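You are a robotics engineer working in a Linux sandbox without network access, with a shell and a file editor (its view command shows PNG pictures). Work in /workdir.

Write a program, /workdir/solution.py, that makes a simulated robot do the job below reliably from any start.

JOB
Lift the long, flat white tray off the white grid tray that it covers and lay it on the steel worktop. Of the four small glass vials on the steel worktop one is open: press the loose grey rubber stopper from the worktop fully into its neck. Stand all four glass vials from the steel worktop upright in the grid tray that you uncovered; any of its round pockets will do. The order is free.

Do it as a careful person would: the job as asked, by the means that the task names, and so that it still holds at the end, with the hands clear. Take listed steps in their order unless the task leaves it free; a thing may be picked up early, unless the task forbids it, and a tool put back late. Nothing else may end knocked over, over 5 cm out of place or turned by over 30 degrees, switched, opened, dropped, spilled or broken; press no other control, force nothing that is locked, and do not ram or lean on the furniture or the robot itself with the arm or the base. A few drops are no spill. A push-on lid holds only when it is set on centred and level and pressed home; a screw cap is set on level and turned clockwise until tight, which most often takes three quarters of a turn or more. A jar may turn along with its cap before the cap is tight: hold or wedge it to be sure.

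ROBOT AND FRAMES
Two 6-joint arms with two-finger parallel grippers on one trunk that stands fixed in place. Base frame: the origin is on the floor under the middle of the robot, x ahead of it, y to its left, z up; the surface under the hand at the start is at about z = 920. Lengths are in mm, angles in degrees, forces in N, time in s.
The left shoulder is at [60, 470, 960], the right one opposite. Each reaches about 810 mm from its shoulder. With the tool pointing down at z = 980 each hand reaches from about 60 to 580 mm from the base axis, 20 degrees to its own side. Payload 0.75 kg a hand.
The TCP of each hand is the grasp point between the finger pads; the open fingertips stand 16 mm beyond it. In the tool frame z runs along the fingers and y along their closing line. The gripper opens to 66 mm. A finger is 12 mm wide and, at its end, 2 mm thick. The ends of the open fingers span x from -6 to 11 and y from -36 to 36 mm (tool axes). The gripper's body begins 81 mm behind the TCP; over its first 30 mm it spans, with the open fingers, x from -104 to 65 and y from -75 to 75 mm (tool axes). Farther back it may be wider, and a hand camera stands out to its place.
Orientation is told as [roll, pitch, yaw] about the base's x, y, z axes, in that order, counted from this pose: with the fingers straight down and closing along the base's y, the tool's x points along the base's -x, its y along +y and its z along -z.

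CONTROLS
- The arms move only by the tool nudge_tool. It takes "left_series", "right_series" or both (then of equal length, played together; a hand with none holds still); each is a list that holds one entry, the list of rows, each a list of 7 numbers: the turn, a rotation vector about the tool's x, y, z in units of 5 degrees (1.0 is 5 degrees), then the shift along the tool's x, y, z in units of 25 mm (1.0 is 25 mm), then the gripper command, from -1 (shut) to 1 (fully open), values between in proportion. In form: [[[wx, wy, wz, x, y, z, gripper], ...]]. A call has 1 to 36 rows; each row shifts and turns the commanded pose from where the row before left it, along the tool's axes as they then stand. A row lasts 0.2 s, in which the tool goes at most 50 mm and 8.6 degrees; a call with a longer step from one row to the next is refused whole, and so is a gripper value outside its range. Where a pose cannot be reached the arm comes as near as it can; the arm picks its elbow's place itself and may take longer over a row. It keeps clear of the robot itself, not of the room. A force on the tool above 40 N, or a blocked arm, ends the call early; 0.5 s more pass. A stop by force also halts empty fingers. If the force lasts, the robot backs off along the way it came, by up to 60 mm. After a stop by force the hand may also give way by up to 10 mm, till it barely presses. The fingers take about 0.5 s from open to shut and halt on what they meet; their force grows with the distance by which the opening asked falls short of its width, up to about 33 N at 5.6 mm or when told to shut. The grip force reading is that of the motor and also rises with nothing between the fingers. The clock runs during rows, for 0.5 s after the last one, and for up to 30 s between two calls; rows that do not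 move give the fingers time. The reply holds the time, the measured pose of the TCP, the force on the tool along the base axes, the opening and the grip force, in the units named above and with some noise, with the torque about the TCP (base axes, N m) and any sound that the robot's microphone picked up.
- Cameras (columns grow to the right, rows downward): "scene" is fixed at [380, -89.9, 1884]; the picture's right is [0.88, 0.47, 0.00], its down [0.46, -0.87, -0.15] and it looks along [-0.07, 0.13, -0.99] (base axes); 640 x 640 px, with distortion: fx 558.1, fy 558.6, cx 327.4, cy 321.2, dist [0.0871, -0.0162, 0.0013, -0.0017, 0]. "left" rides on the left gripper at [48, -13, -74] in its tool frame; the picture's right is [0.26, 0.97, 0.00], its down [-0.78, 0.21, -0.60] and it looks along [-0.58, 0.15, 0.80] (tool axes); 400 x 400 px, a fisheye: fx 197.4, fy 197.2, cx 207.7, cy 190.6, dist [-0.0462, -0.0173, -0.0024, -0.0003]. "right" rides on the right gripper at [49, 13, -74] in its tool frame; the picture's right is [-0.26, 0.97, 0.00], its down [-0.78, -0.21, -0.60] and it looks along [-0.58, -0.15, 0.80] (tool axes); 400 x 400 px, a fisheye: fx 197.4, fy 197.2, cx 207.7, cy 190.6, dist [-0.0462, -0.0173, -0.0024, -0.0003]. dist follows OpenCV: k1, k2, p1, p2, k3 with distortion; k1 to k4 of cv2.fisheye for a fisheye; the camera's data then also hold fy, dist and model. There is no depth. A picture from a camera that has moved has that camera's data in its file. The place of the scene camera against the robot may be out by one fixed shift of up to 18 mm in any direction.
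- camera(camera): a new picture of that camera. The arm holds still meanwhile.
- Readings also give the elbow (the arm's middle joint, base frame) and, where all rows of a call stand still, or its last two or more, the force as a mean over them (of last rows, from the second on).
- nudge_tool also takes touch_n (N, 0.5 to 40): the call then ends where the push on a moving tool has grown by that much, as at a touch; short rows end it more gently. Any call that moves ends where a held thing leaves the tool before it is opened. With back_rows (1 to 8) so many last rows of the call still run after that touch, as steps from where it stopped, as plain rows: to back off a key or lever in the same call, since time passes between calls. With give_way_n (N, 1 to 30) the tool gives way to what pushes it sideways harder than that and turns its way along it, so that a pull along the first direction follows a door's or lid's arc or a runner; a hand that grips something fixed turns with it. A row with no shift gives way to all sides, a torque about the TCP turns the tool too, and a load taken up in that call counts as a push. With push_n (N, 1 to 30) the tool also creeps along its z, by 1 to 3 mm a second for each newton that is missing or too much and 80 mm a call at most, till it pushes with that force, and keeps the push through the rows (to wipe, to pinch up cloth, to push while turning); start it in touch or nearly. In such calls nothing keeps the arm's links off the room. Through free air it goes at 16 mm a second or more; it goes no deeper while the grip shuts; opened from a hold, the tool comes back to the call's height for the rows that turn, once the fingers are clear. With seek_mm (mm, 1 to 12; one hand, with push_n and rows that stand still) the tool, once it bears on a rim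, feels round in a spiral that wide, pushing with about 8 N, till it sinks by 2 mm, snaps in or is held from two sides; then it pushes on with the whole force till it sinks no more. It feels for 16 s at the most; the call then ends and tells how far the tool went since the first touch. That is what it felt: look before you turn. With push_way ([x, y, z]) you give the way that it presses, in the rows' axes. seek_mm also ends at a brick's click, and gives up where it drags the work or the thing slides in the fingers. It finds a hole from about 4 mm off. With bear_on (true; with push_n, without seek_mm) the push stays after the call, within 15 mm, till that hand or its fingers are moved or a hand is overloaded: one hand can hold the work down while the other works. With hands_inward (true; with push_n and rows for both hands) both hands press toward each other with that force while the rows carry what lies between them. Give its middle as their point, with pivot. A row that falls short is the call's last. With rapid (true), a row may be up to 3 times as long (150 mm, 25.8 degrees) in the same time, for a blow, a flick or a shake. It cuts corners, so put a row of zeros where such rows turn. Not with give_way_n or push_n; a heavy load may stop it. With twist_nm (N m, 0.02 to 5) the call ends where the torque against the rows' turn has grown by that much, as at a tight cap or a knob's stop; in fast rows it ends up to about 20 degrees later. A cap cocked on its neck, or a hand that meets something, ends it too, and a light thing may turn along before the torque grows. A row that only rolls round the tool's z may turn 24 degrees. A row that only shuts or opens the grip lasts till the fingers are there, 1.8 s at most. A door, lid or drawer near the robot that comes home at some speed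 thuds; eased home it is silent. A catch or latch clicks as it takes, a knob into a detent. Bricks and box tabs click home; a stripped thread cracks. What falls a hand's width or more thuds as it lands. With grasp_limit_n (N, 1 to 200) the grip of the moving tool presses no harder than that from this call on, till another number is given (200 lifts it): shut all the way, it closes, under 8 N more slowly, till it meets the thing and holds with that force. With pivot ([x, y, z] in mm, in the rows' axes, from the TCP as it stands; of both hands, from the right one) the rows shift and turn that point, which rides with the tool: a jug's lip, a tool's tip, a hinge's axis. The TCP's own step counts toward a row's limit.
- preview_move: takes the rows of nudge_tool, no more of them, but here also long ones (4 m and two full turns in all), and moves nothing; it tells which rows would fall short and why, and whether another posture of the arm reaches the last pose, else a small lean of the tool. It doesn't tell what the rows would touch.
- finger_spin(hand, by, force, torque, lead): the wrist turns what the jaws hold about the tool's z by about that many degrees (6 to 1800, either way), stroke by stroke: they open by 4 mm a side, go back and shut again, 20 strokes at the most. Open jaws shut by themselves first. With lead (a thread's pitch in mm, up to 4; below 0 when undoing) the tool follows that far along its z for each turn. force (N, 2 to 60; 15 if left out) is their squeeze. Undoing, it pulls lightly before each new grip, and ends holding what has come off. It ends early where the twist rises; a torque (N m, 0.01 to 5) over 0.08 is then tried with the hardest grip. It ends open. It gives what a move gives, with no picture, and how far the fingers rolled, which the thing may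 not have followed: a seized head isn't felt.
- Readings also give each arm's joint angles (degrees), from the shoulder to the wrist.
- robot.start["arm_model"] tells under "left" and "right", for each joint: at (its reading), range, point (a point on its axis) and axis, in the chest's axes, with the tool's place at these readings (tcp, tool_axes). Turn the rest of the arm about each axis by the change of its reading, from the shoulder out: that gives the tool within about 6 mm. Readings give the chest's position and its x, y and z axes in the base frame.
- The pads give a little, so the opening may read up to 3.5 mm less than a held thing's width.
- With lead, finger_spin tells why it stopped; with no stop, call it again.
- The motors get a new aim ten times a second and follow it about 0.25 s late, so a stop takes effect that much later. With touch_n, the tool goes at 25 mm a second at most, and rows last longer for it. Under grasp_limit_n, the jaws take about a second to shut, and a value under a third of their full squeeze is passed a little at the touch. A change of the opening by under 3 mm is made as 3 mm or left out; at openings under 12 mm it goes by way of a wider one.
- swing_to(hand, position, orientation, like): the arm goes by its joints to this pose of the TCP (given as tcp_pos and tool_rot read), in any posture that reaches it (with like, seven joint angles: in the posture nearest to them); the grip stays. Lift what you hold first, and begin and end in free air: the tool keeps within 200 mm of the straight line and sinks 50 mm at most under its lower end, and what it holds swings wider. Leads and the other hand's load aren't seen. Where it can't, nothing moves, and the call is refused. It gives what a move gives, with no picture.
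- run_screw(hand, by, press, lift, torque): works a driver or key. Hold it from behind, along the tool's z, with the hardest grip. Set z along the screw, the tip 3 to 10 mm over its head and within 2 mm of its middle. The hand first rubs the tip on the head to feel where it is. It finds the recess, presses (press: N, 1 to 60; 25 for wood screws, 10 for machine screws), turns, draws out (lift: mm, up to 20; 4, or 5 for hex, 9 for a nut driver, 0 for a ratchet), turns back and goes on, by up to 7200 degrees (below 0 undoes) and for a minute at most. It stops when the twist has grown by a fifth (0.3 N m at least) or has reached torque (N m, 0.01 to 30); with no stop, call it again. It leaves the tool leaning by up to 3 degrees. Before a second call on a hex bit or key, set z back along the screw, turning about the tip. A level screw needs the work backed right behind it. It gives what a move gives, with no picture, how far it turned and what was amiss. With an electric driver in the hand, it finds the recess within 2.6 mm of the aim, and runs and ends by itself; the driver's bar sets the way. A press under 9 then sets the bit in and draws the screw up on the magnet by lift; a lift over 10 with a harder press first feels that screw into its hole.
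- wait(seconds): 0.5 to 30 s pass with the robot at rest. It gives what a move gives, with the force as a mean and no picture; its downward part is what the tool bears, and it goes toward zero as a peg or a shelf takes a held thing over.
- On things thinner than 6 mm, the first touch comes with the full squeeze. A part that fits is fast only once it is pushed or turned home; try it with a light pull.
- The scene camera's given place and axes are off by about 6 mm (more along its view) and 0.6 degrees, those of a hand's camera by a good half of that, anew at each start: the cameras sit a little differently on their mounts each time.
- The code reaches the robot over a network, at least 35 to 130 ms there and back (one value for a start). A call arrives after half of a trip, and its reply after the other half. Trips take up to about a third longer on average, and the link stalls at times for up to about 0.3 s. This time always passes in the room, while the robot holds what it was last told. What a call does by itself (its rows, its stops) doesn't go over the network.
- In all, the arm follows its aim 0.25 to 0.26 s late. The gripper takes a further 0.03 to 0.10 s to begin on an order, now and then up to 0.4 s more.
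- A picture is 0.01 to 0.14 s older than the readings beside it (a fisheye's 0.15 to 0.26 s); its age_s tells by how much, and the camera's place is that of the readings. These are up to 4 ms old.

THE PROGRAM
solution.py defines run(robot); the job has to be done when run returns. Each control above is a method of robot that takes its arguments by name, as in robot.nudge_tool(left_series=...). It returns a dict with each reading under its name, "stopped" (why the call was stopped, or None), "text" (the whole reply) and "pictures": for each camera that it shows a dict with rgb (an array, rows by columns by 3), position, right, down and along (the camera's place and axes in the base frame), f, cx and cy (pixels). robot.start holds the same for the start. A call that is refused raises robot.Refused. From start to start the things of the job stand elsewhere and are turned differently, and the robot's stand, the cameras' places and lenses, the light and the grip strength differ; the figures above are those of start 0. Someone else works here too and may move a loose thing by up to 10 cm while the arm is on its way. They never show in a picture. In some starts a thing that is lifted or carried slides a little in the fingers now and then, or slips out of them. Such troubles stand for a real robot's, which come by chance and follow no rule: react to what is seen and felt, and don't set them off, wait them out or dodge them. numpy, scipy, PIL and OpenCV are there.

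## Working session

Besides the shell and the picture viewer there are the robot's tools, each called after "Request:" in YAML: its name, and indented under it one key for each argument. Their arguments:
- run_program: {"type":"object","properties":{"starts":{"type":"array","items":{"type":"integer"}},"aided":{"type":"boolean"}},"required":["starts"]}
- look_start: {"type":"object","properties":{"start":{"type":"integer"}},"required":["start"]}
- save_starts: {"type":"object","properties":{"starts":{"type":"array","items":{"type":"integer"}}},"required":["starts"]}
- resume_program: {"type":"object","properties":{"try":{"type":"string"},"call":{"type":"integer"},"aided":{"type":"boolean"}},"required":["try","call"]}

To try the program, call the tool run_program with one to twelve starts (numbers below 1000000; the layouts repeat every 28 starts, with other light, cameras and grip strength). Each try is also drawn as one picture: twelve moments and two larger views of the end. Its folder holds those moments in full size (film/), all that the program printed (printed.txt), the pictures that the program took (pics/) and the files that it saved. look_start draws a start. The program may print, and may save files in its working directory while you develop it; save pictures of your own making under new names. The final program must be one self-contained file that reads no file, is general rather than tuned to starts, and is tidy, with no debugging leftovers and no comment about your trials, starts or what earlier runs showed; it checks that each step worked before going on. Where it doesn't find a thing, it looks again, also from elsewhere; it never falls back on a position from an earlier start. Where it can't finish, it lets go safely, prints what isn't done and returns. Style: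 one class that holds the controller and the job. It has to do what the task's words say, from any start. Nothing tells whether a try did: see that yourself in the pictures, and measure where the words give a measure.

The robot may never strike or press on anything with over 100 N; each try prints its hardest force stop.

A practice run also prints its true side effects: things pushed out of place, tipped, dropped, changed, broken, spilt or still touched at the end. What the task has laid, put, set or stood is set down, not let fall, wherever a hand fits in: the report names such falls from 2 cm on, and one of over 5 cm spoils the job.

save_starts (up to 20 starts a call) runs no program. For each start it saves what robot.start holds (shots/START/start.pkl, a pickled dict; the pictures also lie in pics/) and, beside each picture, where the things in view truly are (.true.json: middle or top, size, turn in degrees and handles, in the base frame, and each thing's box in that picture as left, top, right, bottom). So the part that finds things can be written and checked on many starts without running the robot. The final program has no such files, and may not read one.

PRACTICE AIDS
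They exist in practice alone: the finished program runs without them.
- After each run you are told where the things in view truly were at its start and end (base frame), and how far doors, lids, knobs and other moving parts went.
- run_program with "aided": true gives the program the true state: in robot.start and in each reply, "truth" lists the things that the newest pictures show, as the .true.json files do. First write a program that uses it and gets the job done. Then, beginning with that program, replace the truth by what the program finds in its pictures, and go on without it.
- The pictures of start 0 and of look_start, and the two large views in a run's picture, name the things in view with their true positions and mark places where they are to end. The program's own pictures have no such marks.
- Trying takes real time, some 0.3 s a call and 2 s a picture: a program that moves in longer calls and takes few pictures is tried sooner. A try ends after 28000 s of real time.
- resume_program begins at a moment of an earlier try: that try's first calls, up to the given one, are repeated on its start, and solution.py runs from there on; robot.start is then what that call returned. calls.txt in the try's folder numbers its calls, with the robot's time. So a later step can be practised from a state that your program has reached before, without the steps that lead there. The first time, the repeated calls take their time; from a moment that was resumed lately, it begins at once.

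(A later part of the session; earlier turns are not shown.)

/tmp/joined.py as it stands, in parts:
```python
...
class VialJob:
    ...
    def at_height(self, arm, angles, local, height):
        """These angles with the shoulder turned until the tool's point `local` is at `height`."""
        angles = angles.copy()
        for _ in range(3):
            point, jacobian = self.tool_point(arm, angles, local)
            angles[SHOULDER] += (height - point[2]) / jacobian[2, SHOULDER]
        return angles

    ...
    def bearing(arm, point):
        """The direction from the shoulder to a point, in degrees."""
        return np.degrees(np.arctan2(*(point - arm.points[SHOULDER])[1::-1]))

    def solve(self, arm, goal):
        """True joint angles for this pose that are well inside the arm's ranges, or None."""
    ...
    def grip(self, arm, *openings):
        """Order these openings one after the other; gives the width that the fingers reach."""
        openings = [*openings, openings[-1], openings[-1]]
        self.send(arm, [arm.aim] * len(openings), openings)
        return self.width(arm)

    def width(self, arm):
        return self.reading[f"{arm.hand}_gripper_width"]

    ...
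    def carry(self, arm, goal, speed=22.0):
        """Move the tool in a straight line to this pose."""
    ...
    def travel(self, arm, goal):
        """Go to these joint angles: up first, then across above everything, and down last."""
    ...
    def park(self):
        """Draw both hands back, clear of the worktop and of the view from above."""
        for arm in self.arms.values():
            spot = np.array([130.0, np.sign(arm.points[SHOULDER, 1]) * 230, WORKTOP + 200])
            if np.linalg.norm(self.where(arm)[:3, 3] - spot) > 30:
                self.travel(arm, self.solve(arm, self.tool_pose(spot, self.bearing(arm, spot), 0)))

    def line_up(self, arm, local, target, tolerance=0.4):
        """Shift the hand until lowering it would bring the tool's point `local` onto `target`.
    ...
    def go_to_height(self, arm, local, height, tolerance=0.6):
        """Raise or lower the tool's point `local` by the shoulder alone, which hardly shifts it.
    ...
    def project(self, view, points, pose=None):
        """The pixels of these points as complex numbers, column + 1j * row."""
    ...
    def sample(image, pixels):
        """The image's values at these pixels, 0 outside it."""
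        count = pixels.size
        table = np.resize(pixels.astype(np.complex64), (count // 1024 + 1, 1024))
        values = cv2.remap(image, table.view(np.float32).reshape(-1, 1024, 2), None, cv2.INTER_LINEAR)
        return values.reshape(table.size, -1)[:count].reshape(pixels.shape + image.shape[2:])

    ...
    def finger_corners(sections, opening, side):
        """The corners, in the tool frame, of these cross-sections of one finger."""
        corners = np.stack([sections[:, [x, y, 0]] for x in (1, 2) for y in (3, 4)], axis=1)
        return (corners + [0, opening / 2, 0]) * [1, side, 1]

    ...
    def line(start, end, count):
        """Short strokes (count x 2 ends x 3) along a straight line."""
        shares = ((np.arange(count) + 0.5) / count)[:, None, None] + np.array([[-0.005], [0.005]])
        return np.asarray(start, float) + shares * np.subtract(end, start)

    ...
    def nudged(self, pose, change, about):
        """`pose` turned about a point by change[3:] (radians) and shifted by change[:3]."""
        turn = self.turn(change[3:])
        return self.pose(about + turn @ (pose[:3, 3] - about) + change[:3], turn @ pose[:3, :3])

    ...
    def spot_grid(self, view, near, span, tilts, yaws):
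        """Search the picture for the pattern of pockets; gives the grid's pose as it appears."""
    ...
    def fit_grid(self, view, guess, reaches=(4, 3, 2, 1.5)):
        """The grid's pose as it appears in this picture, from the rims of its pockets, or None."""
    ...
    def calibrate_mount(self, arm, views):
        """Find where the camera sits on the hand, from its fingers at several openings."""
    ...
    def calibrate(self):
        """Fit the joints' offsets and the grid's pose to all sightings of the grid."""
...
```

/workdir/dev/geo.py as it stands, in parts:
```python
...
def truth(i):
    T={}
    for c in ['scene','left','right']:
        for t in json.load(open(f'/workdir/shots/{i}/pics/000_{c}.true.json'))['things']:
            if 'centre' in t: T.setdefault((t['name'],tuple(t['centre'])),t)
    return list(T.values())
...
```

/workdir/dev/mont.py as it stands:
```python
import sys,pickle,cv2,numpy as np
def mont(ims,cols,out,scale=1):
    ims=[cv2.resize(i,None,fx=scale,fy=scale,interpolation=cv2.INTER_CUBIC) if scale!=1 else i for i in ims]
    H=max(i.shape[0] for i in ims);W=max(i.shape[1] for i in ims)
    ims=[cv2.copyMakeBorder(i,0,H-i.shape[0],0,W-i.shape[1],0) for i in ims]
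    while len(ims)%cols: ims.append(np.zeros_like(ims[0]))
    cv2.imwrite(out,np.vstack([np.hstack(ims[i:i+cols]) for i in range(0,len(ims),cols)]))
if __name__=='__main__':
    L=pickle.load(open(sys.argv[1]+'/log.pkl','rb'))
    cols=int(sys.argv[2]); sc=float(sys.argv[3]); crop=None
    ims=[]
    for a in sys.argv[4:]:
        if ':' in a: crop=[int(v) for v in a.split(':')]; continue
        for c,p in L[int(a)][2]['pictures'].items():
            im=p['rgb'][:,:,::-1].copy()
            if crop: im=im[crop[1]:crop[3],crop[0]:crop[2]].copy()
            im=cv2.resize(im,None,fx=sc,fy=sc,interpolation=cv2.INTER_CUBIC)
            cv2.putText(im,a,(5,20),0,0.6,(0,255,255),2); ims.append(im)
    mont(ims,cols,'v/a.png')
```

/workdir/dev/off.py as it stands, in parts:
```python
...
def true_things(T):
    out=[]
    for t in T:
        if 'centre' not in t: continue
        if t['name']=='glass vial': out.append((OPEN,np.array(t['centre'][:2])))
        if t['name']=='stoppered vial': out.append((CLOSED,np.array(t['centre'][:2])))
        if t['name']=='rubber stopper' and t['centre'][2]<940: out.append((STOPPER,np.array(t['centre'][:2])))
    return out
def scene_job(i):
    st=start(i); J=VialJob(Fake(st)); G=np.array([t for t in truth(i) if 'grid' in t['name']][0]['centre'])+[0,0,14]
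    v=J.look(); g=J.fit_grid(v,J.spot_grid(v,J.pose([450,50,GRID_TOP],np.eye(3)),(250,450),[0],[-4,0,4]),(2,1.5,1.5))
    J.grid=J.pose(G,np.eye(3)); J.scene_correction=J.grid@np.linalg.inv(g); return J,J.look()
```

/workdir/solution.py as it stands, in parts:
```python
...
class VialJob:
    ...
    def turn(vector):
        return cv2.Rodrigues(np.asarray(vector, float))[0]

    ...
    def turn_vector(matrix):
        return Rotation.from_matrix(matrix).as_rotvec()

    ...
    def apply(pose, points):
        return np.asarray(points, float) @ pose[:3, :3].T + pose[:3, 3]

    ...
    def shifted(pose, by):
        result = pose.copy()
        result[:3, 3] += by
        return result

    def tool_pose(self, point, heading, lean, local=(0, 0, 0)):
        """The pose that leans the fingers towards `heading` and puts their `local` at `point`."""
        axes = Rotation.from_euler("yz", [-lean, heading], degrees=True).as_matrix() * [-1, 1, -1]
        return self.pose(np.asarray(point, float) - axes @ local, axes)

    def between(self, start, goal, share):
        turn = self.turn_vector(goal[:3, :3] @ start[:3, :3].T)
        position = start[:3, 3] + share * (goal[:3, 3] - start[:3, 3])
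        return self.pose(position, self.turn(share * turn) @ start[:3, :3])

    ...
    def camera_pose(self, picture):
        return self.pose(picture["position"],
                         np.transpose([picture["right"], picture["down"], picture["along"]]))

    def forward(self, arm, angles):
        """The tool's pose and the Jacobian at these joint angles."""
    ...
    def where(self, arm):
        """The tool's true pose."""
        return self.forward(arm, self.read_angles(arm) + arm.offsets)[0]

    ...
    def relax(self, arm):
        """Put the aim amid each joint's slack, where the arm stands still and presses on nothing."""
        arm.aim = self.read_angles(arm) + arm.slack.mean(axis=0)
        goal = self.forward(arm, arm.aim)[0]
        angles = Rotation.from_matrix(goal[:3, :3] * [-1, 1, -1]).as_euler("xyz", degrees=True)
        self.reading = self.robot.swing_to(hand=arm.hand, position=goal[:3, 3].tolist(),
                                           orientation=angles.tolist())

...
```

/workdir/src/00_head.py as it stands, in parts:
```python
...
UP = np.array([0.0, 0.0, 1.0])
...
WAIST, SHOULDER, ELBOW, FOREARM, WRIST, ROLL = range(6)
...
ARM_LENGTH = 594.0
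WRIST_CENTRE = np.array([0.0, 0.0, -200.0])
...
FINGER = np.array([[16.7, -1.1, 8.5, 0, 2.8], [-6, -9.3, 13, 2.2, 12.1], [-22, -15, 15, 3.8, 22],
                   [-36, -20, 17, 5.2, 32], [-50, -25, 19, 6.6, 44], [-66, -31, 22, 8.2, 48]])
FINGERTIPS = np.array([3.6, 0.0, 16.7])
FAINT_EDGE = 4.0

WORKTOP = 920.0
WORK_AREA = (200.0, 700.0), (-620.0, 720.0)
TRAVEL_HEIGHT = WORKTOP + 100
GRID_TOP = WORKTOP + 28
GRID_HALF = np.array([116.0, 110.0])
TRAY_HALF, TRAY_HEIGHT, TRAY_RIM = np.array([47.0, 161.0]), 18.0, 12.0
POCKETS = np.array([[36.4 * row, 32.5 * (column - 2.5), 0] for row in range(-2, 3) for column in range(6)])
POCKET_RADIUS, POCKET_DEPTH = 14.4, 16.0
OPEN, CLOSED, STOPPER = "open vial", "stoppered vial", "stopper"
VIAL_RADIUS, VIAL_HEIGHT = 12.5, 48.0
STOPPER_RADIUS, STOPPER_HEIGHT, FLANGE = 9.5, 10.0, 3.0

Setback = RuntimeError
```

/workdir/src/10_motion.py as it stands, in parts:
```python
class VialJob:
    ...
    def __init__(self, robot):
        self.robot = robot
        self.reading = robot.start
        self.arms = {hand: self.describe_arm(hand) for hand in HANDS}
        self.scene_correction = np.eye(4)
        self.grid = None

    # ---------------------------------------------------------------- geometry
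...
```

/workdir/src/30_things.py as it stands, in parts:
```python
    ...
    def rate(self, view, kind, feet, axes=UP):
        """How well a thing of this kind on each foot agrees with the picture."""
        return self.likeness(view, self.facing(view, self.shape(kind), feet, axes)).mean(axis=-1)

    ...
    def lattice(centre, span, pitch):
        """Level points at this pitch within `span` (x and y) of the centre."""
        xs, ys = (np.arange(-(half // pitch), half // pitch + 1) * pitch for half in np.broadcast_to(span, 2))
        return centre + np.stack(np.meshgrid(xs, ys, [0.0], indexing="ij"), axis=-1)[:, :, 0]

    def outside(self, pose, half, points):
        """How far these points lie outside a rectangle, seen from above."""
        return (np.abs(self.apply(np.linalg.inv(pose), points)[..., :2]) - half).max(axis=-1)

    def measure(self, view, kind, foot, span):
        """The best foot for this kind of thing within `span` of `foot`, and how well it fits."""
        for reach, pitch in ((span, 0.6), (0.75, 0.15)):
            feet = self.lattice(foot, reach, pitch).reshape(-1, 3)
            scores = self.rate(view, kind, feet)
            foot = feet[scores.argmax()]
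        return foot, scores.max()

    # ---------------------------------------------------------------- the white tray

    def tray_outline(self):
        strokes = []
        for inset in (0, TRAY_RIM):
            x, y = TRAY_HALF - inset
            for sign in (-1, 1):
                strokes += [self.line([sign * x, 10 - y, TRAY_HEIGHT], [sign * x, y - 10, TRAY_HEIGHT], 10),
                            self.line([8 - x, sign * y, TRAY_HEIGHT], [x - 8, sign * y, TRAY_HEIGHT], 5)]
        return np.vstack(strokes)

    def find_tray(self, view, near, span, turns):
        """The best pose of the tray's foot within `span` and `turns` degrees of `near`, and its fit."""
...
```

View /workdir/v/a.png

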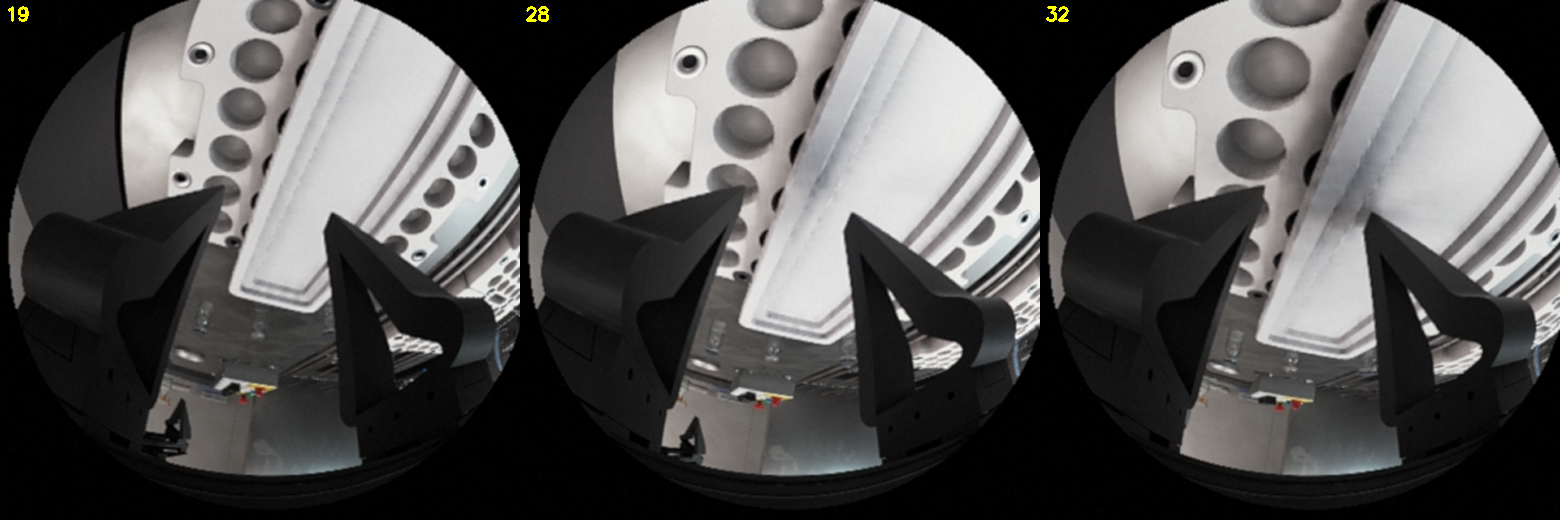

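```bash
cd /workdir && python3 - <<'E'
p='/workdir/src/30_things.py'; s=open(p).read()
s=s.replace('''        for inset in (0, TRAY_RIM):
            x, y = TRAY_HALF - inset
            for sign in (-1, 1):
                strokes += [self.line([sign * x, 10 - y, TRAY_HEIGHT], [sign * x, y - 10, TRAY_HEIGHT], 10),
                            self.line([8 - x, sign * y, TRAY_HEIGHT], [x - 8, sign * y, TRAY_HEIGHT], 5)]
''','''        for inset, z in ((0, TRAY_HEIGHT), (TRAY_RIM, TRAY_HEIGHT), (20, 11)):
            x, y = TRAY_HALF - inset
            for sign in (-1, 1):
                strokes += [self.line([sign * x, 10 - y, z], [sign * x, y - 10, z], 10),
                            self.line([8 - x, sign * y, z], [x - 8, sign * y, z], 5)]
''')
s=s.replace('''    # ---------------------------------------------------------------- the white tray
''','''    def find_things(self, view, centre, span):
        """The vials and loose stoppers that stand on the worktop within `span` of the centre."""
        feet = self.lattice(np.r_[centre[:2], self.worktop], span, 1.2 if view.arm else 1.5)
        free = (self.outside(self.grid, GRID_HALF, feet) > 6) & (feet[..., 0] < WORK_AREA[0][1])
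        if self.tray is not None:
            free &= self.outside(self.tray, TRAY_HALF, feet) > 6
        feet, found = feet[free], []
        batches = np.array_split(feet, len(feet) // 2000 + 1)
        scores = {kind: np.concatenate([self.rate(view, kind, batch) for batch in batches]) for kind in KINDS}
        for kinds in ((OPEN, CLOSED), (STOPPER,)):
            while len(feet):
                kind = max(kinds, key=lambda name: scores[name].max())
                foot, score = feet[scores[kind].argmax()], scores[kind].max()
                if score < 0.5:
                    break
                found.append(SimpleNamespace(kind=kind, foot=foot, score=score, pocket=None))
                for other in KINDS:
                    scores[other][np.linalg.norm(feet - foot, axis=1) < 21] = 0
        return found

    # ---------------------------------------------------------------- the white tray
''')
open(p,'w').write(s)
p='/workdir/src/00_head.py'; s=open(p).read()
s=s.replace('18.0, 12.0','18.0, 9.5').replace('OPEN, CLOSED, STOPPER = "open','KINDS = OPEN, CLOSED, STOPPER = "open')
open(p,'w').write(s)
p='/workdir/src/10_motion.py'; s=open(p).read()
s=s.replace('''        self.grid = None
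''','''        self.grid = self.tray = None
        self.things = []

    @property
    def worktop(self):
        return self.grid[2, 3] - (GRID_TOP - WORKTOP)
''').lstrip('\n')
open(p,'w').write(s)
E
cat > /tmp/a.py <<'E'
exec(open('/workdir/dev/off.py').read())
ims=[]
for i in range(28):
    J,v=scene_job(i); t=time.time()
    T,s=J.find_tray(v,J.grid,60,9); J.tray=T
    F=J.find_things(v,J.grid[:3,3],(250,520)); TT=true_things(truth(i)); r=''
    for f in F:
        k,p=min(TT,key=lambda t:np.linalg.norm(t[1]-f.foot[:2])); d=np.linalg.norm(p-f.foot[:2])
        sc=[J.measure(v,kk,f.foot,4)[1] for kk in KINDS]
        if d<5: r+=' %s%s(%.2f %.2f %.2f)'%(f.kind[-6:-5] if 0 else KINDS.index(f.kind),'' if k==f.kind else 'WRONG',*sc) if k!=CLOSED or k!=f.kind else ' c%.2f'%(sc[1]-sc[0])
        else: r+=' F%d:%s:%.2f'%(KINDS.index(f.kind),(f.foot-J.grid[:3,3])[:2].astype(int).tolist(),f.score)
    print(i,(T[:3,3]-J.grid[:3,3])[:2],'%.2f'%s,r,'%.1fs'%(time.time()-t))
E
python3 /tmp/a.py
```

```text
0 [ 0.  0.] 0.75  c0.11 c0.07 c0.12 1WRONG(0.72 0.78 0.79) F2:[243, 312]:0.55 F2:[220, -309]:0.52 F2:[220, 384]:0.51 F2:[217, 285]:0.50 5.1s
1 [ 0.  0.] 0.77  c0.12 c0.09 c0.08 1WRONG(0.73 0.76 0.40) F1:[-94, -187]:0.66 F2:[-43, -274]:0.61 F2:[0, -364]:0.60 F2:[-76, -321]:0.55 F2:[234, -231]:0.51 F2:[-201, 295]:0.51 5.1s
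2 [ 0.  0.] 0.85  c0.14 c0.15 c0.12 1WRONG(0.75 0.75 0.46) F1:[-88, -187]:0.57 F1:[229, -216]:0.55 F2:[-82, -318]:0.77 F2:[232, -135]:0.76 F2:[231, -4]:0.62 F2:[231, 93]:0.60 F2:[-43, -276]:0.60 F2:[229, 27]:0.50 5.2s
3 [ 0.  0.] 0.88  c0.15 c0.12 c0.13 1WRONG(0.82 0.82 0.42) F1:[-91, -189]:0.61 F2:[-42, -273]:0.61 F2:[-184, 30]:0.60 F2:[234, -229]:0.59 5.1s
4 [ 0.  0.] 0.69  c0.11 c0.10 c0.12 1WRONG(0.74 0.76 0.40) F1:[-99, -192]:0.59 F2:[63, -196]:0.55 F2:[-123, 45]:0.53 F2:[219, 385]:0.53 5.0s
5 [ 0.  0.] 0.70  c0.13 c0.08 c0.11 1WRONG(0.61 0.63 0.60) F2:[100, 222]:0.81 F2:[243, 315]:0.75 F2:[-141, -217]:0.55 F2:[-213, -327]:0.52 F2:[220, 396]:0.52 F2:[223, 274]:0.51 6.6s
6 [ 0.  0.] 0.90  c0.12 c0.12 c0.12 1WRONG(0.79 0.83 0.66) F2:[220, 289]:0.55 F2:[220, 394]:0.52 5.1s
7 [ 0.  0.] 0.79  c0.14 c0.17 c0.19 1WRONG(0.78 0.79 0.37) F2:[-72, -325]:0.88 F2:[237, -234]:0.87 2(0.20 0.21 0.88) F2:[121, -331]:0.80 F2:[96, -222]:0.70 F2:[235, -138]:0.63 5.2s
8 [ 0.  0.] 0.79  c0.09 c0.07 1WRONG(0.79 0.84 0.77) c0.12 1WRONG(0.46 0.53 0.75) F2:[243, 312]:0.54 F2:[219, 385]:0.52 F2:[-159, -192]:0.51 5.0s
9 [ 0.  0.] 0.81  c0.13 c0.08 c0.13 F1:[-91, -195]:0.70 0(0.69 0.70 0.65) F2:[243, 313]:0.54 F2:[222, 288]:0.52 F2:[220, 388]:0.52 F2:[231, -225]:0.50 5.0s
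10 [ 0.  -0.8] 0.74  c0.09 c0.09 c0.09 0(0.66 0.68 0.68) 2(0.23 0.21 0.73) F2:[243, 315]:0.68 F2:[220, 391]:0.53 F2:[223, 279]:0.50 5.0s
11 [ 0.  0.] 0.84  c0.15 c0.13 c0.11 1WRONG(0.71 0.70 0.47) F1:[-90, -189]:0.61 F2:[234, -229]:0.72 F2:[232, -133]:0.51 5.0s
12 [ 0.  -0.8] 0.78  1WRONG(0.87 0.92 0.93) c0.10 c0.12 c0.11 1WRONG(0.53 0.62 0.95) F2:[244, 313]:0.62 F2:[220, 390]:0.53 F2:[105, 222]:0.52 5.2s
13 [ 0.  0.] 0.82  c0.10 c0.12 c0.17 0(0.72 0.72 0.44) F1:[-99, -189]:0.56 F2:[63, -198]:0.52 F2:[-123, -21]:0.52 F2:[217, 292]:0.52 F2:[237, -229]:0.51 5.2s
14 [ 0.  0.] 0.84  c0.15 c0.13 1WRONG(0.80 0.83 0.43) c0.08 F1:[-93, -181]:0.54 F2:[-76, -322]:0.84 F2:[34, -370]:0.83 2(0.17 0.18 0.87) F2:[90, -220]:0.62 F2:[-60, 117]:0.56 F2:[-40, -274]:0.54 4.4s
15 [ 0.  -0.8] 0.75  c0.10 c0.11 1WRONG(0.72 0.88 0.90) c0.11 F2:[106, 220]:0.71 F2:[243, 312]:0.56 F2:[219, 385]:0.51 F2:[222, -321]:0.51 F2:[220, -354]:0.50 5.0s
16 [ 0.  0.] 0.83  c0.11 c0.09 c0.12 F1:[-93, -193]:0.69 1WRONG(0.68 0.72 0.72) F2:[234, -226]:0.61 F2:[-198, 190]:0.60 F2:[220, 288]:0.57 F2:[220, 393]:0.52 5.1s
17 [ 0.  0.] 0.78  c0.12 c0.09 c0.16 1WRONG(0.73 0.76 0.35) F1:[-99, -189]:0.58 F2:[217, 294]:0.54 F2:[181, 217]:0.51 F2:[63, -195]:0.50 4.9s
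18 [ 0.  0.] 0.76  c0.11 c0.11 c0.10 1WRONG(0.71 0.79 0.64) F1:[-88, -201]:0.60 F2:[97, 222]:0.79 F2:[241, 315]:0.71 F2:[220, 391]:0.56 F2:[229, -193]:0.56 F2:[232, 100]:0.55 F2:[229, -154]:0.53 F2:[231, -222]:0.52 F2:[231, 33]:0.51 4.8s
19 [ 0.  0.] 0.81  c0.10 c0.12 c0.11 0(0.66 0.60 0.46) F1:[-99, -187]:0.60 F0:[180, 207]:0.52 4.4s
20 [ 0.  0.] 0.84  c0.15 c0.12 c0.15 0(0.71 0.66 0.65) F1:[-90, -187]:0.55 F2:[234, -231]:0.82 F2:[-81, -321]:0.74 F2:[232, -135]:0.67 F2:[-43, -276]:0.62 F2:[231, -4]:0.53 F2:[-205, -255]:0.52 4.9s
21 [ 0.  -0.8] 0.72  c0.12 c0.16 c0.11 1WRONG(0.76 0.88 0.83) 1WRONG(0.57 0.67 0.94) F2:[109, 222]:0.81 F2:[244, 313]:0.68 F2:[-249, 147]:0.54 F2:[219, 394]:0.52 F2:[-217, -75]:0.52 4.8s
22 [ 0.  -0.8] 0.74  c0.11 c0.07 1WRONG(0.72 0.81 0.90) c0.09 1WRONG(0.45 0.56 0.93) F2:[244, 313]:0.65 F2:[105, 222]:0.60 F2:[219, 393]:0.53 4.4s
23 [ 0.  -0.8] 0.77  c0.11 c0.12 1WRONG(0.73 0.77 0.67) c0.06 F1:[-90, -201]:0.59 F2:[99, 222]:0.77 F2:[241, 313]:0.60 F2:[222, 285]:0.55 F2:[220, 390]:0.55 F2:[232, 100]:0.54 4.6s
24 [ 0.  0.] 0.79  c0.10 c0.10 c0.10 1WRONG(0.72 0.81 0.66) F1:[-90, -199]:0.66 F2:[241, 313]:0.81 F2:[-40, -279]:0.64 F2:[231, -223]:0.62 F2:[232, 99]:0.60 F2:[219, 390]:0.58 F2:[231, 3]:0.53 F2:[231, -127]:0.51 4.7s
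25 [ 0.  -0.8] 0.79  c0.12 c0.12 c0.10 1WRONG(0.63 0.69 0.48) F1:[-88, -199]:0.66 F2:[231, -223]:0.66 F2:[232, 100]:0.65 F2:[241, 313]:0.62 F2:[97, 222]:0.61 F2:[-40, -276]:0.57 F2:[231, -127]:0.56 F2:[231, 3]:0.53 F2:[229, -156]:0.51 F2:[-225, 135]:0.51 4.8s
26 [ 0.  0.] 0.80  c0.14 c0.11 c0.17 1WRONG(0.75 0.90 0.89) F2:[109, 220]:0.82 F2:[243, 313]:0.61 2(0.33 0.34 0.58) F2:[-211, 195]:0.56 F2:[219, 394]:0.52 4.7s
27 [ 0.  0.] 0.68  c0.11 c0.14 c0.08 F1:[-88, -199]:0.69 1WRONG(0.63 0.71 0.53) F2:[240, 312]:0.81 F2:[231, 99]:0.70 F2:[229, -222]:0.65 F2:[231, -126]:0.61 F2:[231, 3]:0.60 F2:[-232, -142]:0.60 F2:[219, 390]:0.55 F2:[-205, 157]:0.54 F2:[97, 222]:0.51 F2:[-66, -117]:0.51 4.8s
```

```bash
cd /workdir && cat > src/40_plan.py <<'E'

    # ---------------------------------------------------------------- planning

    def hand_points(self, opening):
        """Points all over the fingers, the camera and the front of the gripper's body."""
        depths = np.linspace(FINGER[0, 0], FINGER[-1, 0], 10)
        sections = np.transpose([np.interp(-depths, -FINGER[:, 0], column) for column in FINGER.T])
        fingers = [self.finger_corners(sections, opening, side).reshape(-1, 3) for side in (-1, 1)]
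        body = [[x, y, -81] for x in np.linspace(-104, 65, 7) for y in np.linspace(-75, 75, 7)]
        return np.vstack([*fingers, body, [[x, y, -71] for x in (38, 65) for y in (-26, 0, 26)]])

    def clearance(self, points, but=None):
        """The least distance of each set of points from the worktop and all on it but one thing."""
        z = points[..., 2]
        gaps = [z - self.worktop, np.maximum(self.outside(self.grid, GRID_HALF, points), z - self.grid[2, 3])]
        if self.tray is not None and but is not self.tray:
            gaps.append(np.maximum(self.outside(self.tray, TRAY_HALF, points), z - self.tray[2, 3] - TRAY_HEIGHT))
        for thing in self.things:
            if thing is not but:
                beside = np.linalg.norm(points[..., :2] - thing.foot[:2], axis=-1) - VIAL_RADIUS
                gaps.append(np.maximum(beside, z - thing.foot[2] - HEIGHT[thing.kind]))
        return np.min(gaps, axis=(0, -1))

    def postures(self, arm, point, lean, points, but, held=np.eye(4)):
        """Ways to bring the fingertips, or the `held` thing's foot, to a point: (cost, pose) each."""
        found = []
        for swing in np.arange(-90, 91, 15) * (1.0 if lean <= 10 else 0.6):
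            pose = self.tool_pose(point, self.bearing(arm, point) + swing, lean, FINGERTIPS)
            stretch = np.linalg.norm(self.apply(pose, WRIST_CENTRE) - arm.points[SHOULDER])
            if stretch < ARM_LENGTH:
                room = self.clearance(self.apply(pose, points), but)
                if room > 2.5:
                    cost = 0.1 * abs(swing) + 0.5 * max(0, stretch - 570) + 0.3 * max(0, 14 - room) ** 2
                    found.append((cost, pose))
        return sorted(found, key=lambda entry: entry[0])

    def pocket_floor(self, pocket, grid=None):
        return self.apply(self.grid if grid is None else grid, POCKETS[pocket] - POCKET_DEPTH * UP)

    def carry_height(self, thing, start, end):
        """The least height at which a vial's foot passes clear of everything on a straight way."""
        way = np.linspace(start, end, 30)
        for height in self.grid[2, 3] + np.array([12, 33]):
            way[:, 2] = height
            others = [other for other in self.things if other is not thing
                      and other.foot[2] + HEIGHT[other.kind] > height - 8]
            if all(np.linalg.norm(way[:, :2] - other.foot[:2], axis=1).min() > 44 for other in others):
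                return height
        return self.grid[2, 3] + 45

    def plan_stowing(self, vial):
        """The arm, the grasp and the pocket that suit this vial best, or None."""
        taken = [thing.foot for thing in self.things if thing.pocket is not None]
        points, plans = self.hand_points(VIAL_OPENING), []
        for arm in self.arms.values():
            for lean in range(0, 56, 5):
                grasps = self.postures(arm, vial.foot + VIAL_GRIP * UP, lean, points, vial)
                if not grasps or (plans and lean > min(plan.cost for plan in plans)):
                    continue
                for pocket in range(len(POCKETS)):
                    floor = self.pocket_floor(pocket)
                    nearest = min([np.linalg.norm((floor - foot)[:2]) for foot in taken], default=np.inf)
                    places = self.postures(arm, floor + VIAL_GRIP * UP, lean, points, vial) if nearest > 20 else []
                    if places:
                        height = self.carry_height(vial, vial.foot, floor)
                        cost = (lean + grasps[0][0] + places[0][0] + 0.3 * max(0, 60 - nearest)
                                + 0.5 * (height - self.grid[2, 3] - 12) + 0.02 * np.linalg.norm(floor - vial.foot))
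                        plans.append(SimpleNamespace(cost=cost, arm=arm, grasp=grasps[0][1], place=places[0][1],
                                                     pocket=pocket, height=height))
        return self.cheapest(plans)

    def plan_stoppering(self, stopper, vial):
        """The arm and the poses that suit taking the stopper to the vial's mouth best, or None."""
        points, plans = self.hand_points(STOPPER_OPENING), []
        for arm in self.arms.values():
            for lean in range(0, 56, 5):
                grasps = self.postures(arm, stopper.foot + STOPPER_GRIP * UP, lean, points + 0, stopper)
                places = self.postures(arm, vial.foot + VIAL_HEIGHT * UP, lean, points, vial)
                if grasps and places:
                    plans.append(SimpleNamespace(cost=lean + grasps[0][0] + places[0][0], arm=arm,
                                                 grasp=grasps[0][1], place=places[0][1]))
        return self.cheapest(plans)

    def cheapest(self, plans):
        for plan in sorted(plans, key=lambda plan: plan.cost):
            if all(self.solve(plan.arm, pose) is not None for pose in (plan.grasp, plan.place)):
                return plan
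        return None

    def plan_uncovering(self, view):
        """The arm, the pinch on the tray's long wall, and a bare part of the worktop for the tray."""
        plans, footprint = [], self.lattice(np.zeros(3), TRAY_HALF + 25, 3).reshape(-1, 3)
        footprint = footprint[self.outside(np.eye(4), TRAY_HALF, footprint) < 25]
        pinches = []
        for side in (-1, 1):
            for heading in (-90, 90):
                for lean in range(0, 41, 10):
                    pinch = self.tool_pose([side * (TRAY_HALF[0] - TRAY_RIM / 2), 0, TRAY_GRIP], heading, lean, FINGERTIPS)
                    pinches.append((lean, self.nudged(pinch, np.array([0, 0, 0, 0, side * FINGER_TAPER, 0]),
                                                      self.apply(pinch, FINGERTIPS))))
        for along in np.r_[-460:-299:20, 300:461:20]:
            for across in (-70, -35, 0, 35):
                spot = self.grid @ self.pose([across, along, self.worktop - self.grid[2, 3]], np.eye(3))
                grain = self.sample(view.grain, self.project(view, self.apply(spot, footprint)))
                clutter = (np.linalg.norm(grain, axis=-1) > 0.6).mean()
                room = min([self.outside(spot, TRAY_HALF, thing.foot) for thing in self.things], default=np.inf)
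                way = [self.between(self.tray, spot, share) for share in np.linspace(0, 1, 15)]
                passes = all(self.outside(pose, TRAY_HALF, thing.foot) > 30 for pose in way
                             for thing in self.things if thing.kind != STOPPER)
                cost = 3000 * clutter + 0.02 * abs(along) + 0.5 * max(0, 110 - room) + (0 if passes else 40)
                if room > 35:
                    plans += [SimpleNamespace(cost=cost + 0.5 * lean, arm=arm, pinch=pinch, grasp=self.tray @ pinch,
                                              place=spot @ pinch, spot=spot, clutter=clutter,
                                              height=self.grid[2, 3] + (16 if passes else 42))
                              for arm in self.arms.values() for lean, pinch in pinches]
        return self.cheapest(plans)
E
cat > src/50_job.py <<'E'

    # ---------------------------------------------------------------- getting ready

    def locate_grid(self):
        """Find the grid from above and, once its true pose is known, correct that camera by it."""
        view = self.look()
        near = self.pose([*np.mean(WORK_AREA, axis=1), GRID_TOP], np.eye(3))
        seen = self.fit_grid(view, self.spot_grid(view, near, np.ptp(WORK_AREA, axis=1) / 2, [0], np.arange(-88, 90, 4)),
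                             (2, 1.5, 1.5))
        if seen is None:
            raise Setback("the grid tray was not found")
        if self.grid is None:
            self.grid = self.pose([*seen[:2, 3], GRID_TOP], self.turn(self.turn_vector(seen[:3, :3])[2] * UP))
        correction = self.grid @ np.linalg.inv(seen)
        self.scene_correction, view.pose = correction @ self.scene_correction, correction @ view.pose
        return view

    def calibrate_arm(self, arm, viewpoints):
        """Look at the grid from several sides, and fit the arm and its camera to what is seen."""
        views = []
        for swing, lean, distance, opening in viewpoints:
            centre = self.grid[:3, 3]
            poses = (self.tool_pose(centre, self.bearing(arm, centre) + swing, more, (15, 0, distance))
                     for more in range(lean, 56, 5))
            angles = next((angles for angles in (self.solve(arm, pose) for pose in poses) if angles is not None), None)
            if angles is None:
                continue
            arm.opening = opening
            self.travel(arm, angles)
            views.append(self.look(arm))
            if arm.mount is arm.camera:
                self.calibrate_mount(arm, views)
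            self.sight_grid(views[-1])
        self.calibrate_mount(arm, views)
        if len(arm.sightings) < 3:
            raise Setback(f"the {arm.hand} camera did not find the grid tray")
        self.calibrate()

    def sight_grid(self, view):
        """Fit the grid in a hand's picture and add that to the calibration; False if it isn't seen."""
        arm = view.arm
        span = 15 if len(arm.sightings) >= 3 else 30 if arm.sightings else 70
        seen = self.fit_grid(view, self.spot_grid(view, self.grid, (span, span), np.arange(-6, 7, 3), np.arange(-8, 9, 2)))
        if seen is not None:
            arm.sightings.append((view.angles, np.linalg.inv(seen) @ view.pose))
            before = self.grid
            self.calibrate()
            self.follow_grid(self.grid @ np.linalg.inv(before))
        return seen is not None

    def follow_grid(self, change):
        """Move what was measured against the grid along with a better estimate of its pose."""
        self.scene_correction = change @ self.scene_correction
        self.tray = None if self.tray is None else change @ self.tray
        for thing in self.things:
            thing.foot = self.apply(change, thing.foot)

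    def survey(self):
        self.park()
        view = self.locate_grid()
        self.things = [thing for thing in self.things if thing.pocket is not None]
        self.things += self.find_things(view, np.mean(WORK_AREA, axis=1), np.ptp(WORK_AREA, axis=1) / 2)
        return view

    # ---------------------------------------------------------------- the white tray

    def uncover_grid(self):
        self.park()
        view = self.locate_grid()
        self.tray, score = self.find_tray(view, self.grid, 120, 15)
        view = self.survey()
        plan = self.plan_uncovering(view)
        arm = plan.arm
        self.calibrate_arm(arm, VIEWPOINTS)
        view.pose = self.scene_correction @ self.camera_pose(view.picture)
        plan = self.plan_uncovering(view)
        arm.opening = TRAY_OPENING
        self.hover(arm, plan.grasp, 60)
        view = self.look(arm)
        self.sight_grid(view)
        self.tray, score = self.find_tray(self.refreshed(view), self.tray, 12, 3)
        print("tray", self.tray[:3, 3], score)
        grasp = self.tray @ plan.pinch
        self.hover(arm, grasp, 22)
        self.set_down(arm, FINGERTIPS, self.apply(grasp, FINGERTIPS), 0.8)
        self.look(arm)
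        print("width", self.grip(arm, 24, 14, 6, 0))
        self.look(arm)
        held = np.linalg.inv(self.where(arm)) @ self.tray
        self.go_to_height(arm, held[:3, 3], plan.height, 2)
        print("width", self.width(arm))
        self.look(arm)
        self.carry(arm, self.shifted(plan.spot, (plan.height - self.worktop) * UP) @ np.linalg.inv(held))
        self.look(arm)
        print("above", self.go_to_height(arm, held[:3, 3], self.worktop), self.width(arm))
        self.look(arm)
        self.grip(arm, 14, 22, TRAY_OPENING)
        self.tray = plan.spot
        self.go_to_height(arm, FINGERTIPS, TRAVEL_HEIGHT, 10)

    def refreshed(self, view):
        """The same picture, with its camera's pose by the newest calibration."""
        view.tool = self.forward(view.arm, view.angles + view.arm.offsets)[0]
        view.pose = view.tool @ view.arm.mount
        return view

    def hover(self, arm, pose, height):
        """Go to where lowering the fingertips by `height` gives this pose."""
        angles = self.solve(arm, pose)
        if angles is None:
            raise Setback("a pose is out of reach")
        goal = self.at_height(arm, angles, FINGERTIPS, self.apply(pose, FINGERTIPS)[2] + height)
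        now, then = self.where(arm), self.forward(arm, goal)[0]
        if np.linalg.norm((now - then)[:2, 3]) < 25:
            self.carry(arm, then, 12)
        else:
            self.travel(arm, goal)

    def set_down(self, arm, local, target, tolerance=0.4):
        self.line_up(arm, local, target, tolerance)
        return self.go_to_height(arm, local, target[2])

    # ---------------------------------------------------------------- the vials

    def take(self, arm, thing, grasp):
        """Bring the open fingers round a thing; they go by a close look at it."""
        planned = thing.foot
        top = thing.foot[2] + HEIGHT[thing.kind] - self.apply(grasp, FINGERTIPS)[2]
        for height, span in ((top + 45, 12), (top + 14, 4)):
            self.hover(arm, self.shifted(grasp, thing.foot - planned), height)
            thing.foot, score = self.measure(self.look(arm), thing.kind, thing.foot, span)
            print("measured", thing.kind, thing.foot, score)
            if score < 0.4:
                raise Setback(f"the {thing.kind} is not where it was")
        above = self.set_down(arm, FINGERTIPS, self.apply(grasp, FINGERTIPS) + thing.foot - planned)
        print("at grasp", above, self.measure(self.look(arm), thing.kind, thing.foot, 3))

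    def stow(self, vial, plan):
        arm = plan.arm
        arm.opening = VIAL_OPENING
        self.take(arm, vial, plan.grasp)
        print("width", self.grip(arm, 33, 28, 23, 17))
        tool = self.where(arm)
        foot = self.apply(np.linalg.inv(tool), vial.foot) * [1, 0, 1]
        self.look(arm)
        self.go_to_height(arm, foot, plan.height, 2)
        floor = self.pocket_floor(plan.pocket)
        place = self.shifted(plan.place, floor - self.apply(plan.place, foot))
        hover = self.at_height(arm, self.solve(arm, place), foot, plan.height)
        self.carry(arm, self.forward(arm, hover)[0])
        self.go_to_height(arm, foot, self.grid[2, 3] + 10, 2)
        view = self.look(arm)
        seen = self.fit_grid(view, self.grid)
        floor = self.pocket_floor(plan.pocket, seen)
        print("pocket", plan.pocket, floor, floor - self.pocket_floor(plan.pocket), (view.pockets > .5).sum(), self.width(arm))
        self.line_up(arm, foot, floor)
        self.look(arm)
        print("rim", self.go_to_height(arm, foot, floor[2] + POCKET_DEPTH - 6), "floor", self.go_to_height(arm, foot, floor[2]))
        self.look(arm)
        self.grip(arm, 26, 31, VIAL_OPENING)
        vial.pocket, vial.foot = plan.pocket, self.pocket_floor(plan.pocket)
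        self.go_to_height(arm, FINGERTIPS, vial.foot[2] + HEIGHT[vial.kind] + 20, 5)
        print("stowed", self.measure(self.look(arm), vial.kind, vial.foot, 3), vial.foot)

    def work(self):
        for arm in self.arms.values():
            self.relax(arm)
        self.uncover_grid()
        for arm in self.arms.values():
            self.park()
            self.calibrate_arm(arm, VIEWPOINTS)
        for _ in range(4):
            self.survey()
            vials = [thing for thing in self.things if thing.kind != STOPPER and thing.pocket is None]
            vial = min(vials, key=lambda thing: (thing.kind != OPEN, np.linalg.norm(thing.foot - self.grid[:3, 3])))
            self.stow(vial, self.plan_stowing(vial))
        self.survey()
E
python3 - <<'E'
p='/workdir/src/00_head.py'; s=open(p).read()
s=s.replace('''
Setback =''','''HEIGHT = {OPEN: VIAL_HEIGHT, CLOSED: VIAL_HEIGHT + FLANGE, STOPPER: STOPPER_HEIGHT}
# How high above its foot the fingertips take a thing, and how far they are open around it.
TRAY_GRIP, VIAL_GRIP, STOPPER_GRIP = 13.0, 27.0, 5.5
TRAY_OPENING, VIAL_OPENING, STOPPER_OPENING = 36.0, 40.0, 34.0
# Views of the grid for calibration: swing and least lean (degrees), distance, finger opening.
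VIEWPOINTS = [(0, 20, 125, 66), (-25, 25, 95, 45), (25, 15, 80, 30), (0, 35, 70, 55)]

Setback =''').replace('FAINT_EDGE =','FINGER_TAPER = 0.1\nFAINT_EDGE =')
open(p,'w').write(s)
E
cat > dev/harness.py <<'E'


import pickle, time, traceback
class Logged:
    def __init__(s, robot):
        s.r = robot; s.start = robot.start; s.Refused = robot.Refused; s.log = [('start', {}, dict(robot.start))]
    def __getattr__(s, name):
        def f(**k):
            o = getattr(s.r, name)(**k); s.log.append((name, k, dict(o)))
            if o.get('stopped'): print('STOPPED', len(s.log) - 1, o['stopped'])
            return o
        return f
    def save(s): pickle.dump(s.log, open('log.pkl', 'wb'))
def state_of(J):
    import copy
    return copy.deepcopy(dict(grid=J.grid, tray=J.tray, things=J.things, scene=J.scene_correction,
        arms={h: {k: getattr(a, k) for k in ('mount', 'offsets', 'slack', 'sightings', 'opening')} for h, a in J.arms.items()}))
def restore(J, S):
    J.grid, J.tray, J.things, J.scene_correction = S['grid'], S['tray'], S['things'], S['scene']
    for h, a in J.arms.items():
        for k, v in S['arms'][h].items(): setattr(a, k, v)
class Dev(VialJob):
    def look(self, arm=None):
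        v = super().look(arm); log = self.robot.log
        log[-1][2]['state'] = state_of(self); log[-1][2]['by'] = [f.name for f in traceback.extract_stack()[-3:-1]]
        return v
def run(robot):
    np.set_printoptions(precision=2, suppress=True, linewidth=220, sign=' ')
    r = Logged(robot)
    try: experiment(r)
    finally: r.save()
E
cat > /tmp/exp.py <<'E'
class Aided(Dev):
    def find_things(self, view, centre, span):
        out=[]
        for t in self.robot.log[-1][2]['truth']:
            if 'centre' not in t: continue
            k={'glass vial':OPEN,'stoppered vial':CLOSED,'rubber stopper':STOPPER}.get(t['name'])
            if 'grid' in t['name']: G=np.array(t['centre'])
            if k and t['foot_top_z'][0]<925: out.append(SimpleNamespace(kind=k,foot=np.r_[t['centre'][:2],self.worktop],pocket=None))
        print('grid',self.grid[:3,3],'truth',[(t.kind[:9],t.foot[:2].tolist()) for t in out])
        for t in out: t.foot[:2]+=self.grid[:2,3]-G[:2]
        return out
    def calibrate_arm(self,arm,v):
        super().calibrate_arm(arm,v); r=self.calibrate()
        print('cal',arm.hand,len(arm.sightings),np.degrees(arm.offsets),self.grid[:3,3],'res',np.abs(r[3:]).max().round(1),(arm.mount-arm.camera)[:3,3])
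def experiment(robot):
    Aided(robot).work()
E
cat > dev/build.sh <<'E'
cd /workdir; (cat src/00_head.py; echo; cat src/[1-8]*.py dev/harness.py /tmp/exp.py) > solution.py; python3 -c "import solution"
E
sh dev/build.sh
cat > /tmp/a.py <<'E'
exec(open('/workdir/dev/off.py').read())
for i in [3,8,10,14,19,1]:
    J,v=scene_job(i); J.tray=J.grid.copy(); t=time.time()
    J.things=[SimpleNamespace(kind=k,foot=np.r_[p,920],pocket=None) for k,p in true_things(truth(i))]
    def d(P): z=P[:3,2]; return '%s lean %.0f head %.0f'%(J.apply(P,FINGERTIPS).round(0),np.degrees(np.arccos(-z[2])),np.degrees(np.arctan2(-P[1,0],-P[0,0])))
    p=J.plan_uncovering(v); print(i,'tray',p.arm.hand,d(p.grasp),p.spot[:3,3],p.clutter,p.height,'%.1f'%p.cost,'%.1fs'%(time.time()-t)); J.tray=p.spot
    for _ in range(4):
        vials=[x for x in J.things if x.kind!=STOPPER and x.pocket is None]
        vial=min(vials,key=lambda x:(x.kind!=OPEN,np.linalg.norm(x.foot-J.grid[:3,3]))); t=time.time(); p=J.plan_stowing(vial)
        print('  ',vial.kind[:4],p.arm.hand,d(p.grasp),'->',p.pocket,d(p.place),p.height,'%.1f'%p.cost,'%.1fs'%(time.time()-t)); vial.pocket=p.pocket; vial.foot=J.pocket_floor(p.pocket)
    p=J.plan_stoppering([x for x in J.things if x.kind==STOPPER][0],[x for x in J.things if x.kind==OPEN][0]); print('   stop',p.arm.hand,d(p.grasp),d(p.place))
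E
python3 /tmp/a.py
```

```text
3 tray left [ 388.   50.  961.] lean 6 head -90 [ 360.  490.  920.] 0.0015568240788790867 964.0 13.5 0.2s
   open right [ 440. -212.  947.] lean 0 head 34 -> 0 [357. -31. 959.] lean 0 head 56 960.0 9.4 0.1s
   stop right [ 520. -150.  947.] lean 10 head 35 -> 12 [430. -31. 959.] lean 10 head 50 960.0 22.6 0.1s
   stop left [ 530.  250.  947.] lean 0 head -25 -> 17 [ 430.  131.  959.] lean 0 head -42 960.0 5.8 0.1s
   stop right [ 360. -250.  947.] lean 25 head 36 -> 24 [503. -31. 959.] lean 25 head 45 960.0 38.0 0.2s
   stop right [ 330. -150.  926.] lean 0 head 50 [357. -31. 980.] lean 0 head 56
8 tray left [ 388.  150.  961.] lean 6 head -90 [ 465.  610.  920.] 0.01798996713371389 990.0 108.7 0.1s
   open right [449. -41. 947.] lean 20 head 48 -> 0 [ 357.   69.  959.] lean 20 head 61 960.0 35.1 0.4s
   stop right [520. -50. 947.] lean 30 head 42 -> 12 [ 430.   69.  959.] lean 30 head 56 960.0 46.8 0.4s
   stop left [ 530.  350.  947.] lean 0 head -14 -> 29 [ 503.  231.  959.] lean 0 head -28 960.0 5.1 0.1s
   stop left [ 360. -150.  947.] lean 40 head -64 -> 25 [ 503.  101.  959.] lean 40 head -40 960.0 59.0 0.5s
   stop left [330. -50. 926.] lean 10 head -63 [ 357.   69.  980.] lean 10 head -53
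10 tray left [388. -50. 961.] lean 21 head -92 [ 360.  410.  920.] 0.012108631724615118 964.0 55.5 0.2s
   open right [ 438. -255.  947.] lean 0 head 30 -> 12 [ 430. -131.  959.] lean 0 head 42 960.0 5.2 0.1s
   stop right [ 520. -250.  947.] lean 10 head 26 -> 24 [ 503. -131.  959.] lean 10 head 37 960.0 16.9 0.2s
   stop left [ 530.  150.  947.] lean 10 head -34 -> 11 [ 394.   31.  959.] lean 10 head -53 960.0 18.6 0.1s
   stop right [ 360. -350.  947.] lean 0 head 22 -> 0 [ 357. -131.  959.] lean 0 head 49 960.0 7.1 0.1s
   stop right [ 330. -250.  926.] lean 0 head 39 [ 430. -131.  980.] lean 0 head 42
14 tray left [ 488.   50.  961.] lean 21 head -92 [ 460.  490.  920.] 0.0001729804532087874 964.0 19.3 0.2s
   open right [ 567. -298.  947.] lean 15 head 19 -> 0 [457. -31. 959.] lean 15 head 48 960.0 30.4 0.1s
   stop right [ 620. -150.  947.] lean 30 head 30 -> 12 [530. -31. 959.] lean 30 head 43 960.0 41.9 0.1s
   stop left [ 630.  250.  947.] lean 20 head -21 -> 17 [ 530.  131.  959.] lean 20 head -36 960.0 31.3 0.2s
   stop right [ 460. -250.  947.] lean 30 head 29 -> 2 [ 457.   34.  959.] lean 30 head 52 993.0 61.1 0.3s
   stop right [ 430. -150.  926.] lean 20 head 41 [457. -31. 980.] lean 20 head 48
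19 tray left [ 438.    0.  961.] lean 21 head -92 [ 410.  460.  920.] 0.015222279882373293 964.0 64.9 0.2s
   open right [ 426. -201.  947.] lean 0 head 36 -> 0 [407. -81. 959.] lean 0 head 48 960.0 5.1 0.1s
   stop right [ 570. -200.  947.] lean 15 head 28 -> 12 [480. -81. 959.] lean 15 head 43 960.0 23.5 0.1s
   stop left [ 580.  200.  947.] lean 15 head -27 -> 17 [ 480.   81.  959.] lean 15 head -43 960.0 23.6 0.1s
   stop right [ 410. -300.  947.] lean 25 head 26 -> 24 [553. -81. 959.] lean 25 head 38 960.0 40.1 0.3s
   stop right [ 380. -200.  926.] lean 0 head 40 [407. -81. 980.] lean 0 head 48
1 tray left [ 388.   50.  961.] lean 6 head -90 [ 360.  510.  920.] 0.01608718214841723 964.0 57.5 0.2s
   open right [ 434. -293.  947.] lean 0 head 25 -> 0 [357. -31. 959.] lean 0 head 56 960.0 10.9 0.1s
   stop right [ 520. -150.  947.] lean 10 head 35 -> 12 [430. -31. 959.] lean 10 head 50 960.0 22.6 0.1s
   stop left [ 530.  250.  947.] lean 0 head -25 -> 17 [ 430.  131.  959.] lean 0 head -42 960.0 5.8 0.1s
   stop right [ 360. -250.  947.] lean 25 head 36 -> 24 [503. -31. 959.] lean 25 head 45 960.0 38.0 0.2s
   stop right [ 330. -150.  926.] lean 0 head 50 [357. -31. 980.] lean 0 head 56
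```

Request:
run_program:
  starts: [3]
  aided: true

```text
start 3: the program crashed; ended at 37 s after 14 calls; force stops 0; side effects: none; picture: runs/010_start3/film.png
truly, at the start (base frame, mm): flat white tray middle [430.0, 50.0, 957.0], turned -90.0 degrees; steel worktop top [426.0, 197.0, 920.0], turned -90.0 degrees; glass vial middle [440.0, -212.0, 944.0], turned 170.0 degrees; side grid tray middle [430.0, 50.0, 934.0], turned -90.0 degrees; stoppered vial middle [530.0, 250.0, 944.0], turned -90.0 degrees; stoppered vial middle [520.0, -150.0, 944.0], turned -90.0 degrees; stoppered vial middle [360.0, -250.0, 944.0], turned -90.0 degrees; rubber stopper middle [360.0, -250.0, 966.0], turned -90.0 degrees; rubber stopper middle [330.0, -150.0, 925.0], turned -90.0 degrees; rubber stopper middle [520.0, -150.0, 966.0], turned -90.0 degrees; rubber stopper middle [530.0, 250.0, 966.0], turned -90.0 degrees
truly, at the end (base frame, mm): flat white tray middle [430.0, 50.0, 957.0], turned -90.0 degrees; steel worktop top [426.0, 197.0, 920.0], turned -90.0 degrees; glass vial middle [440.0, -212.0, 944.0], turned 170.0 degrees; side grid tray middle [430.0, 50.0, 934.0], turned -90.0 degrees; stoppered vial middle [530.0, 250.0, 944.0], turned -90.0 degrees; stoppered vial middle [520.0, -150.0, 944.0], turned -90.0 degrees; stoppered vial middle [360.0, -250.0, 944.0], turned -90.0 degrees; rubber stopper middle [530.0, 250.0, 966.0], turned -90.0 degrees; rubber stopper middle [330.0, -150.0, 925.0], turned -90.0 degrees; rubber stopper middle [520.0, -150.0, 966.0], turned -90.0 degrees; rubber stopper middle [360.0, -250.0, 966.0], turned -90.0 degrees; left grid tray middle [766.0, 96.0, 934.0], turned -90.0 degrees; central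 grid tray middle [766.0, -126.0, 934.0], turned -90.0 degrees
truly, parts that move: lane stop peg slides from 0 (shut) to 25 (open) mm: 0 at the start, 0 to 0 on the way, 0 at the end
grid [ 441.71   62.03  948.  ] truth [('open vial', [440.0, -212.0]), ('stoppered', [530.0, 250.0]), ('stoppered', [520.0, -150.0]), ('stoppered', [360.0, -250.0]), ('stopper', [330.0, -150.0])]
Traceback (most recent call last):
  File "solution.py", line 982, in run
    try: experiment(r)
         ~~~~~~~~~~^^^
  File "solution.py", line 999, in experiment
    Aided(robot).work()
    ~~~~~~~~~~~~~~~~~^^
  File "solution.py", line 943, in work
    self.uncover_grid()
    ~~~~~~~~~~~~~~~~~^^
  File "solution.py", line 849, in uncover_grid
    self.calibrate_arm(arm, VIEWPOINTS)
    ~~~~~~~~~~~~~~~~~~^^^^^^^^^^^^^^^^^
  File "solution.py", line 996, in calibrate_arm
    super().calibrate_arm(arm,v); r=self.calibrate()
    ~~~~~~~~~~~~~~~~~~~~~^^^^^^^
  File "solution.py", line 811, in calibrate_arm
    raise Setback(f"the {arm.hand} camera did not find the grid tray")
RuntimeError: the left camera did not find the grid tray
```

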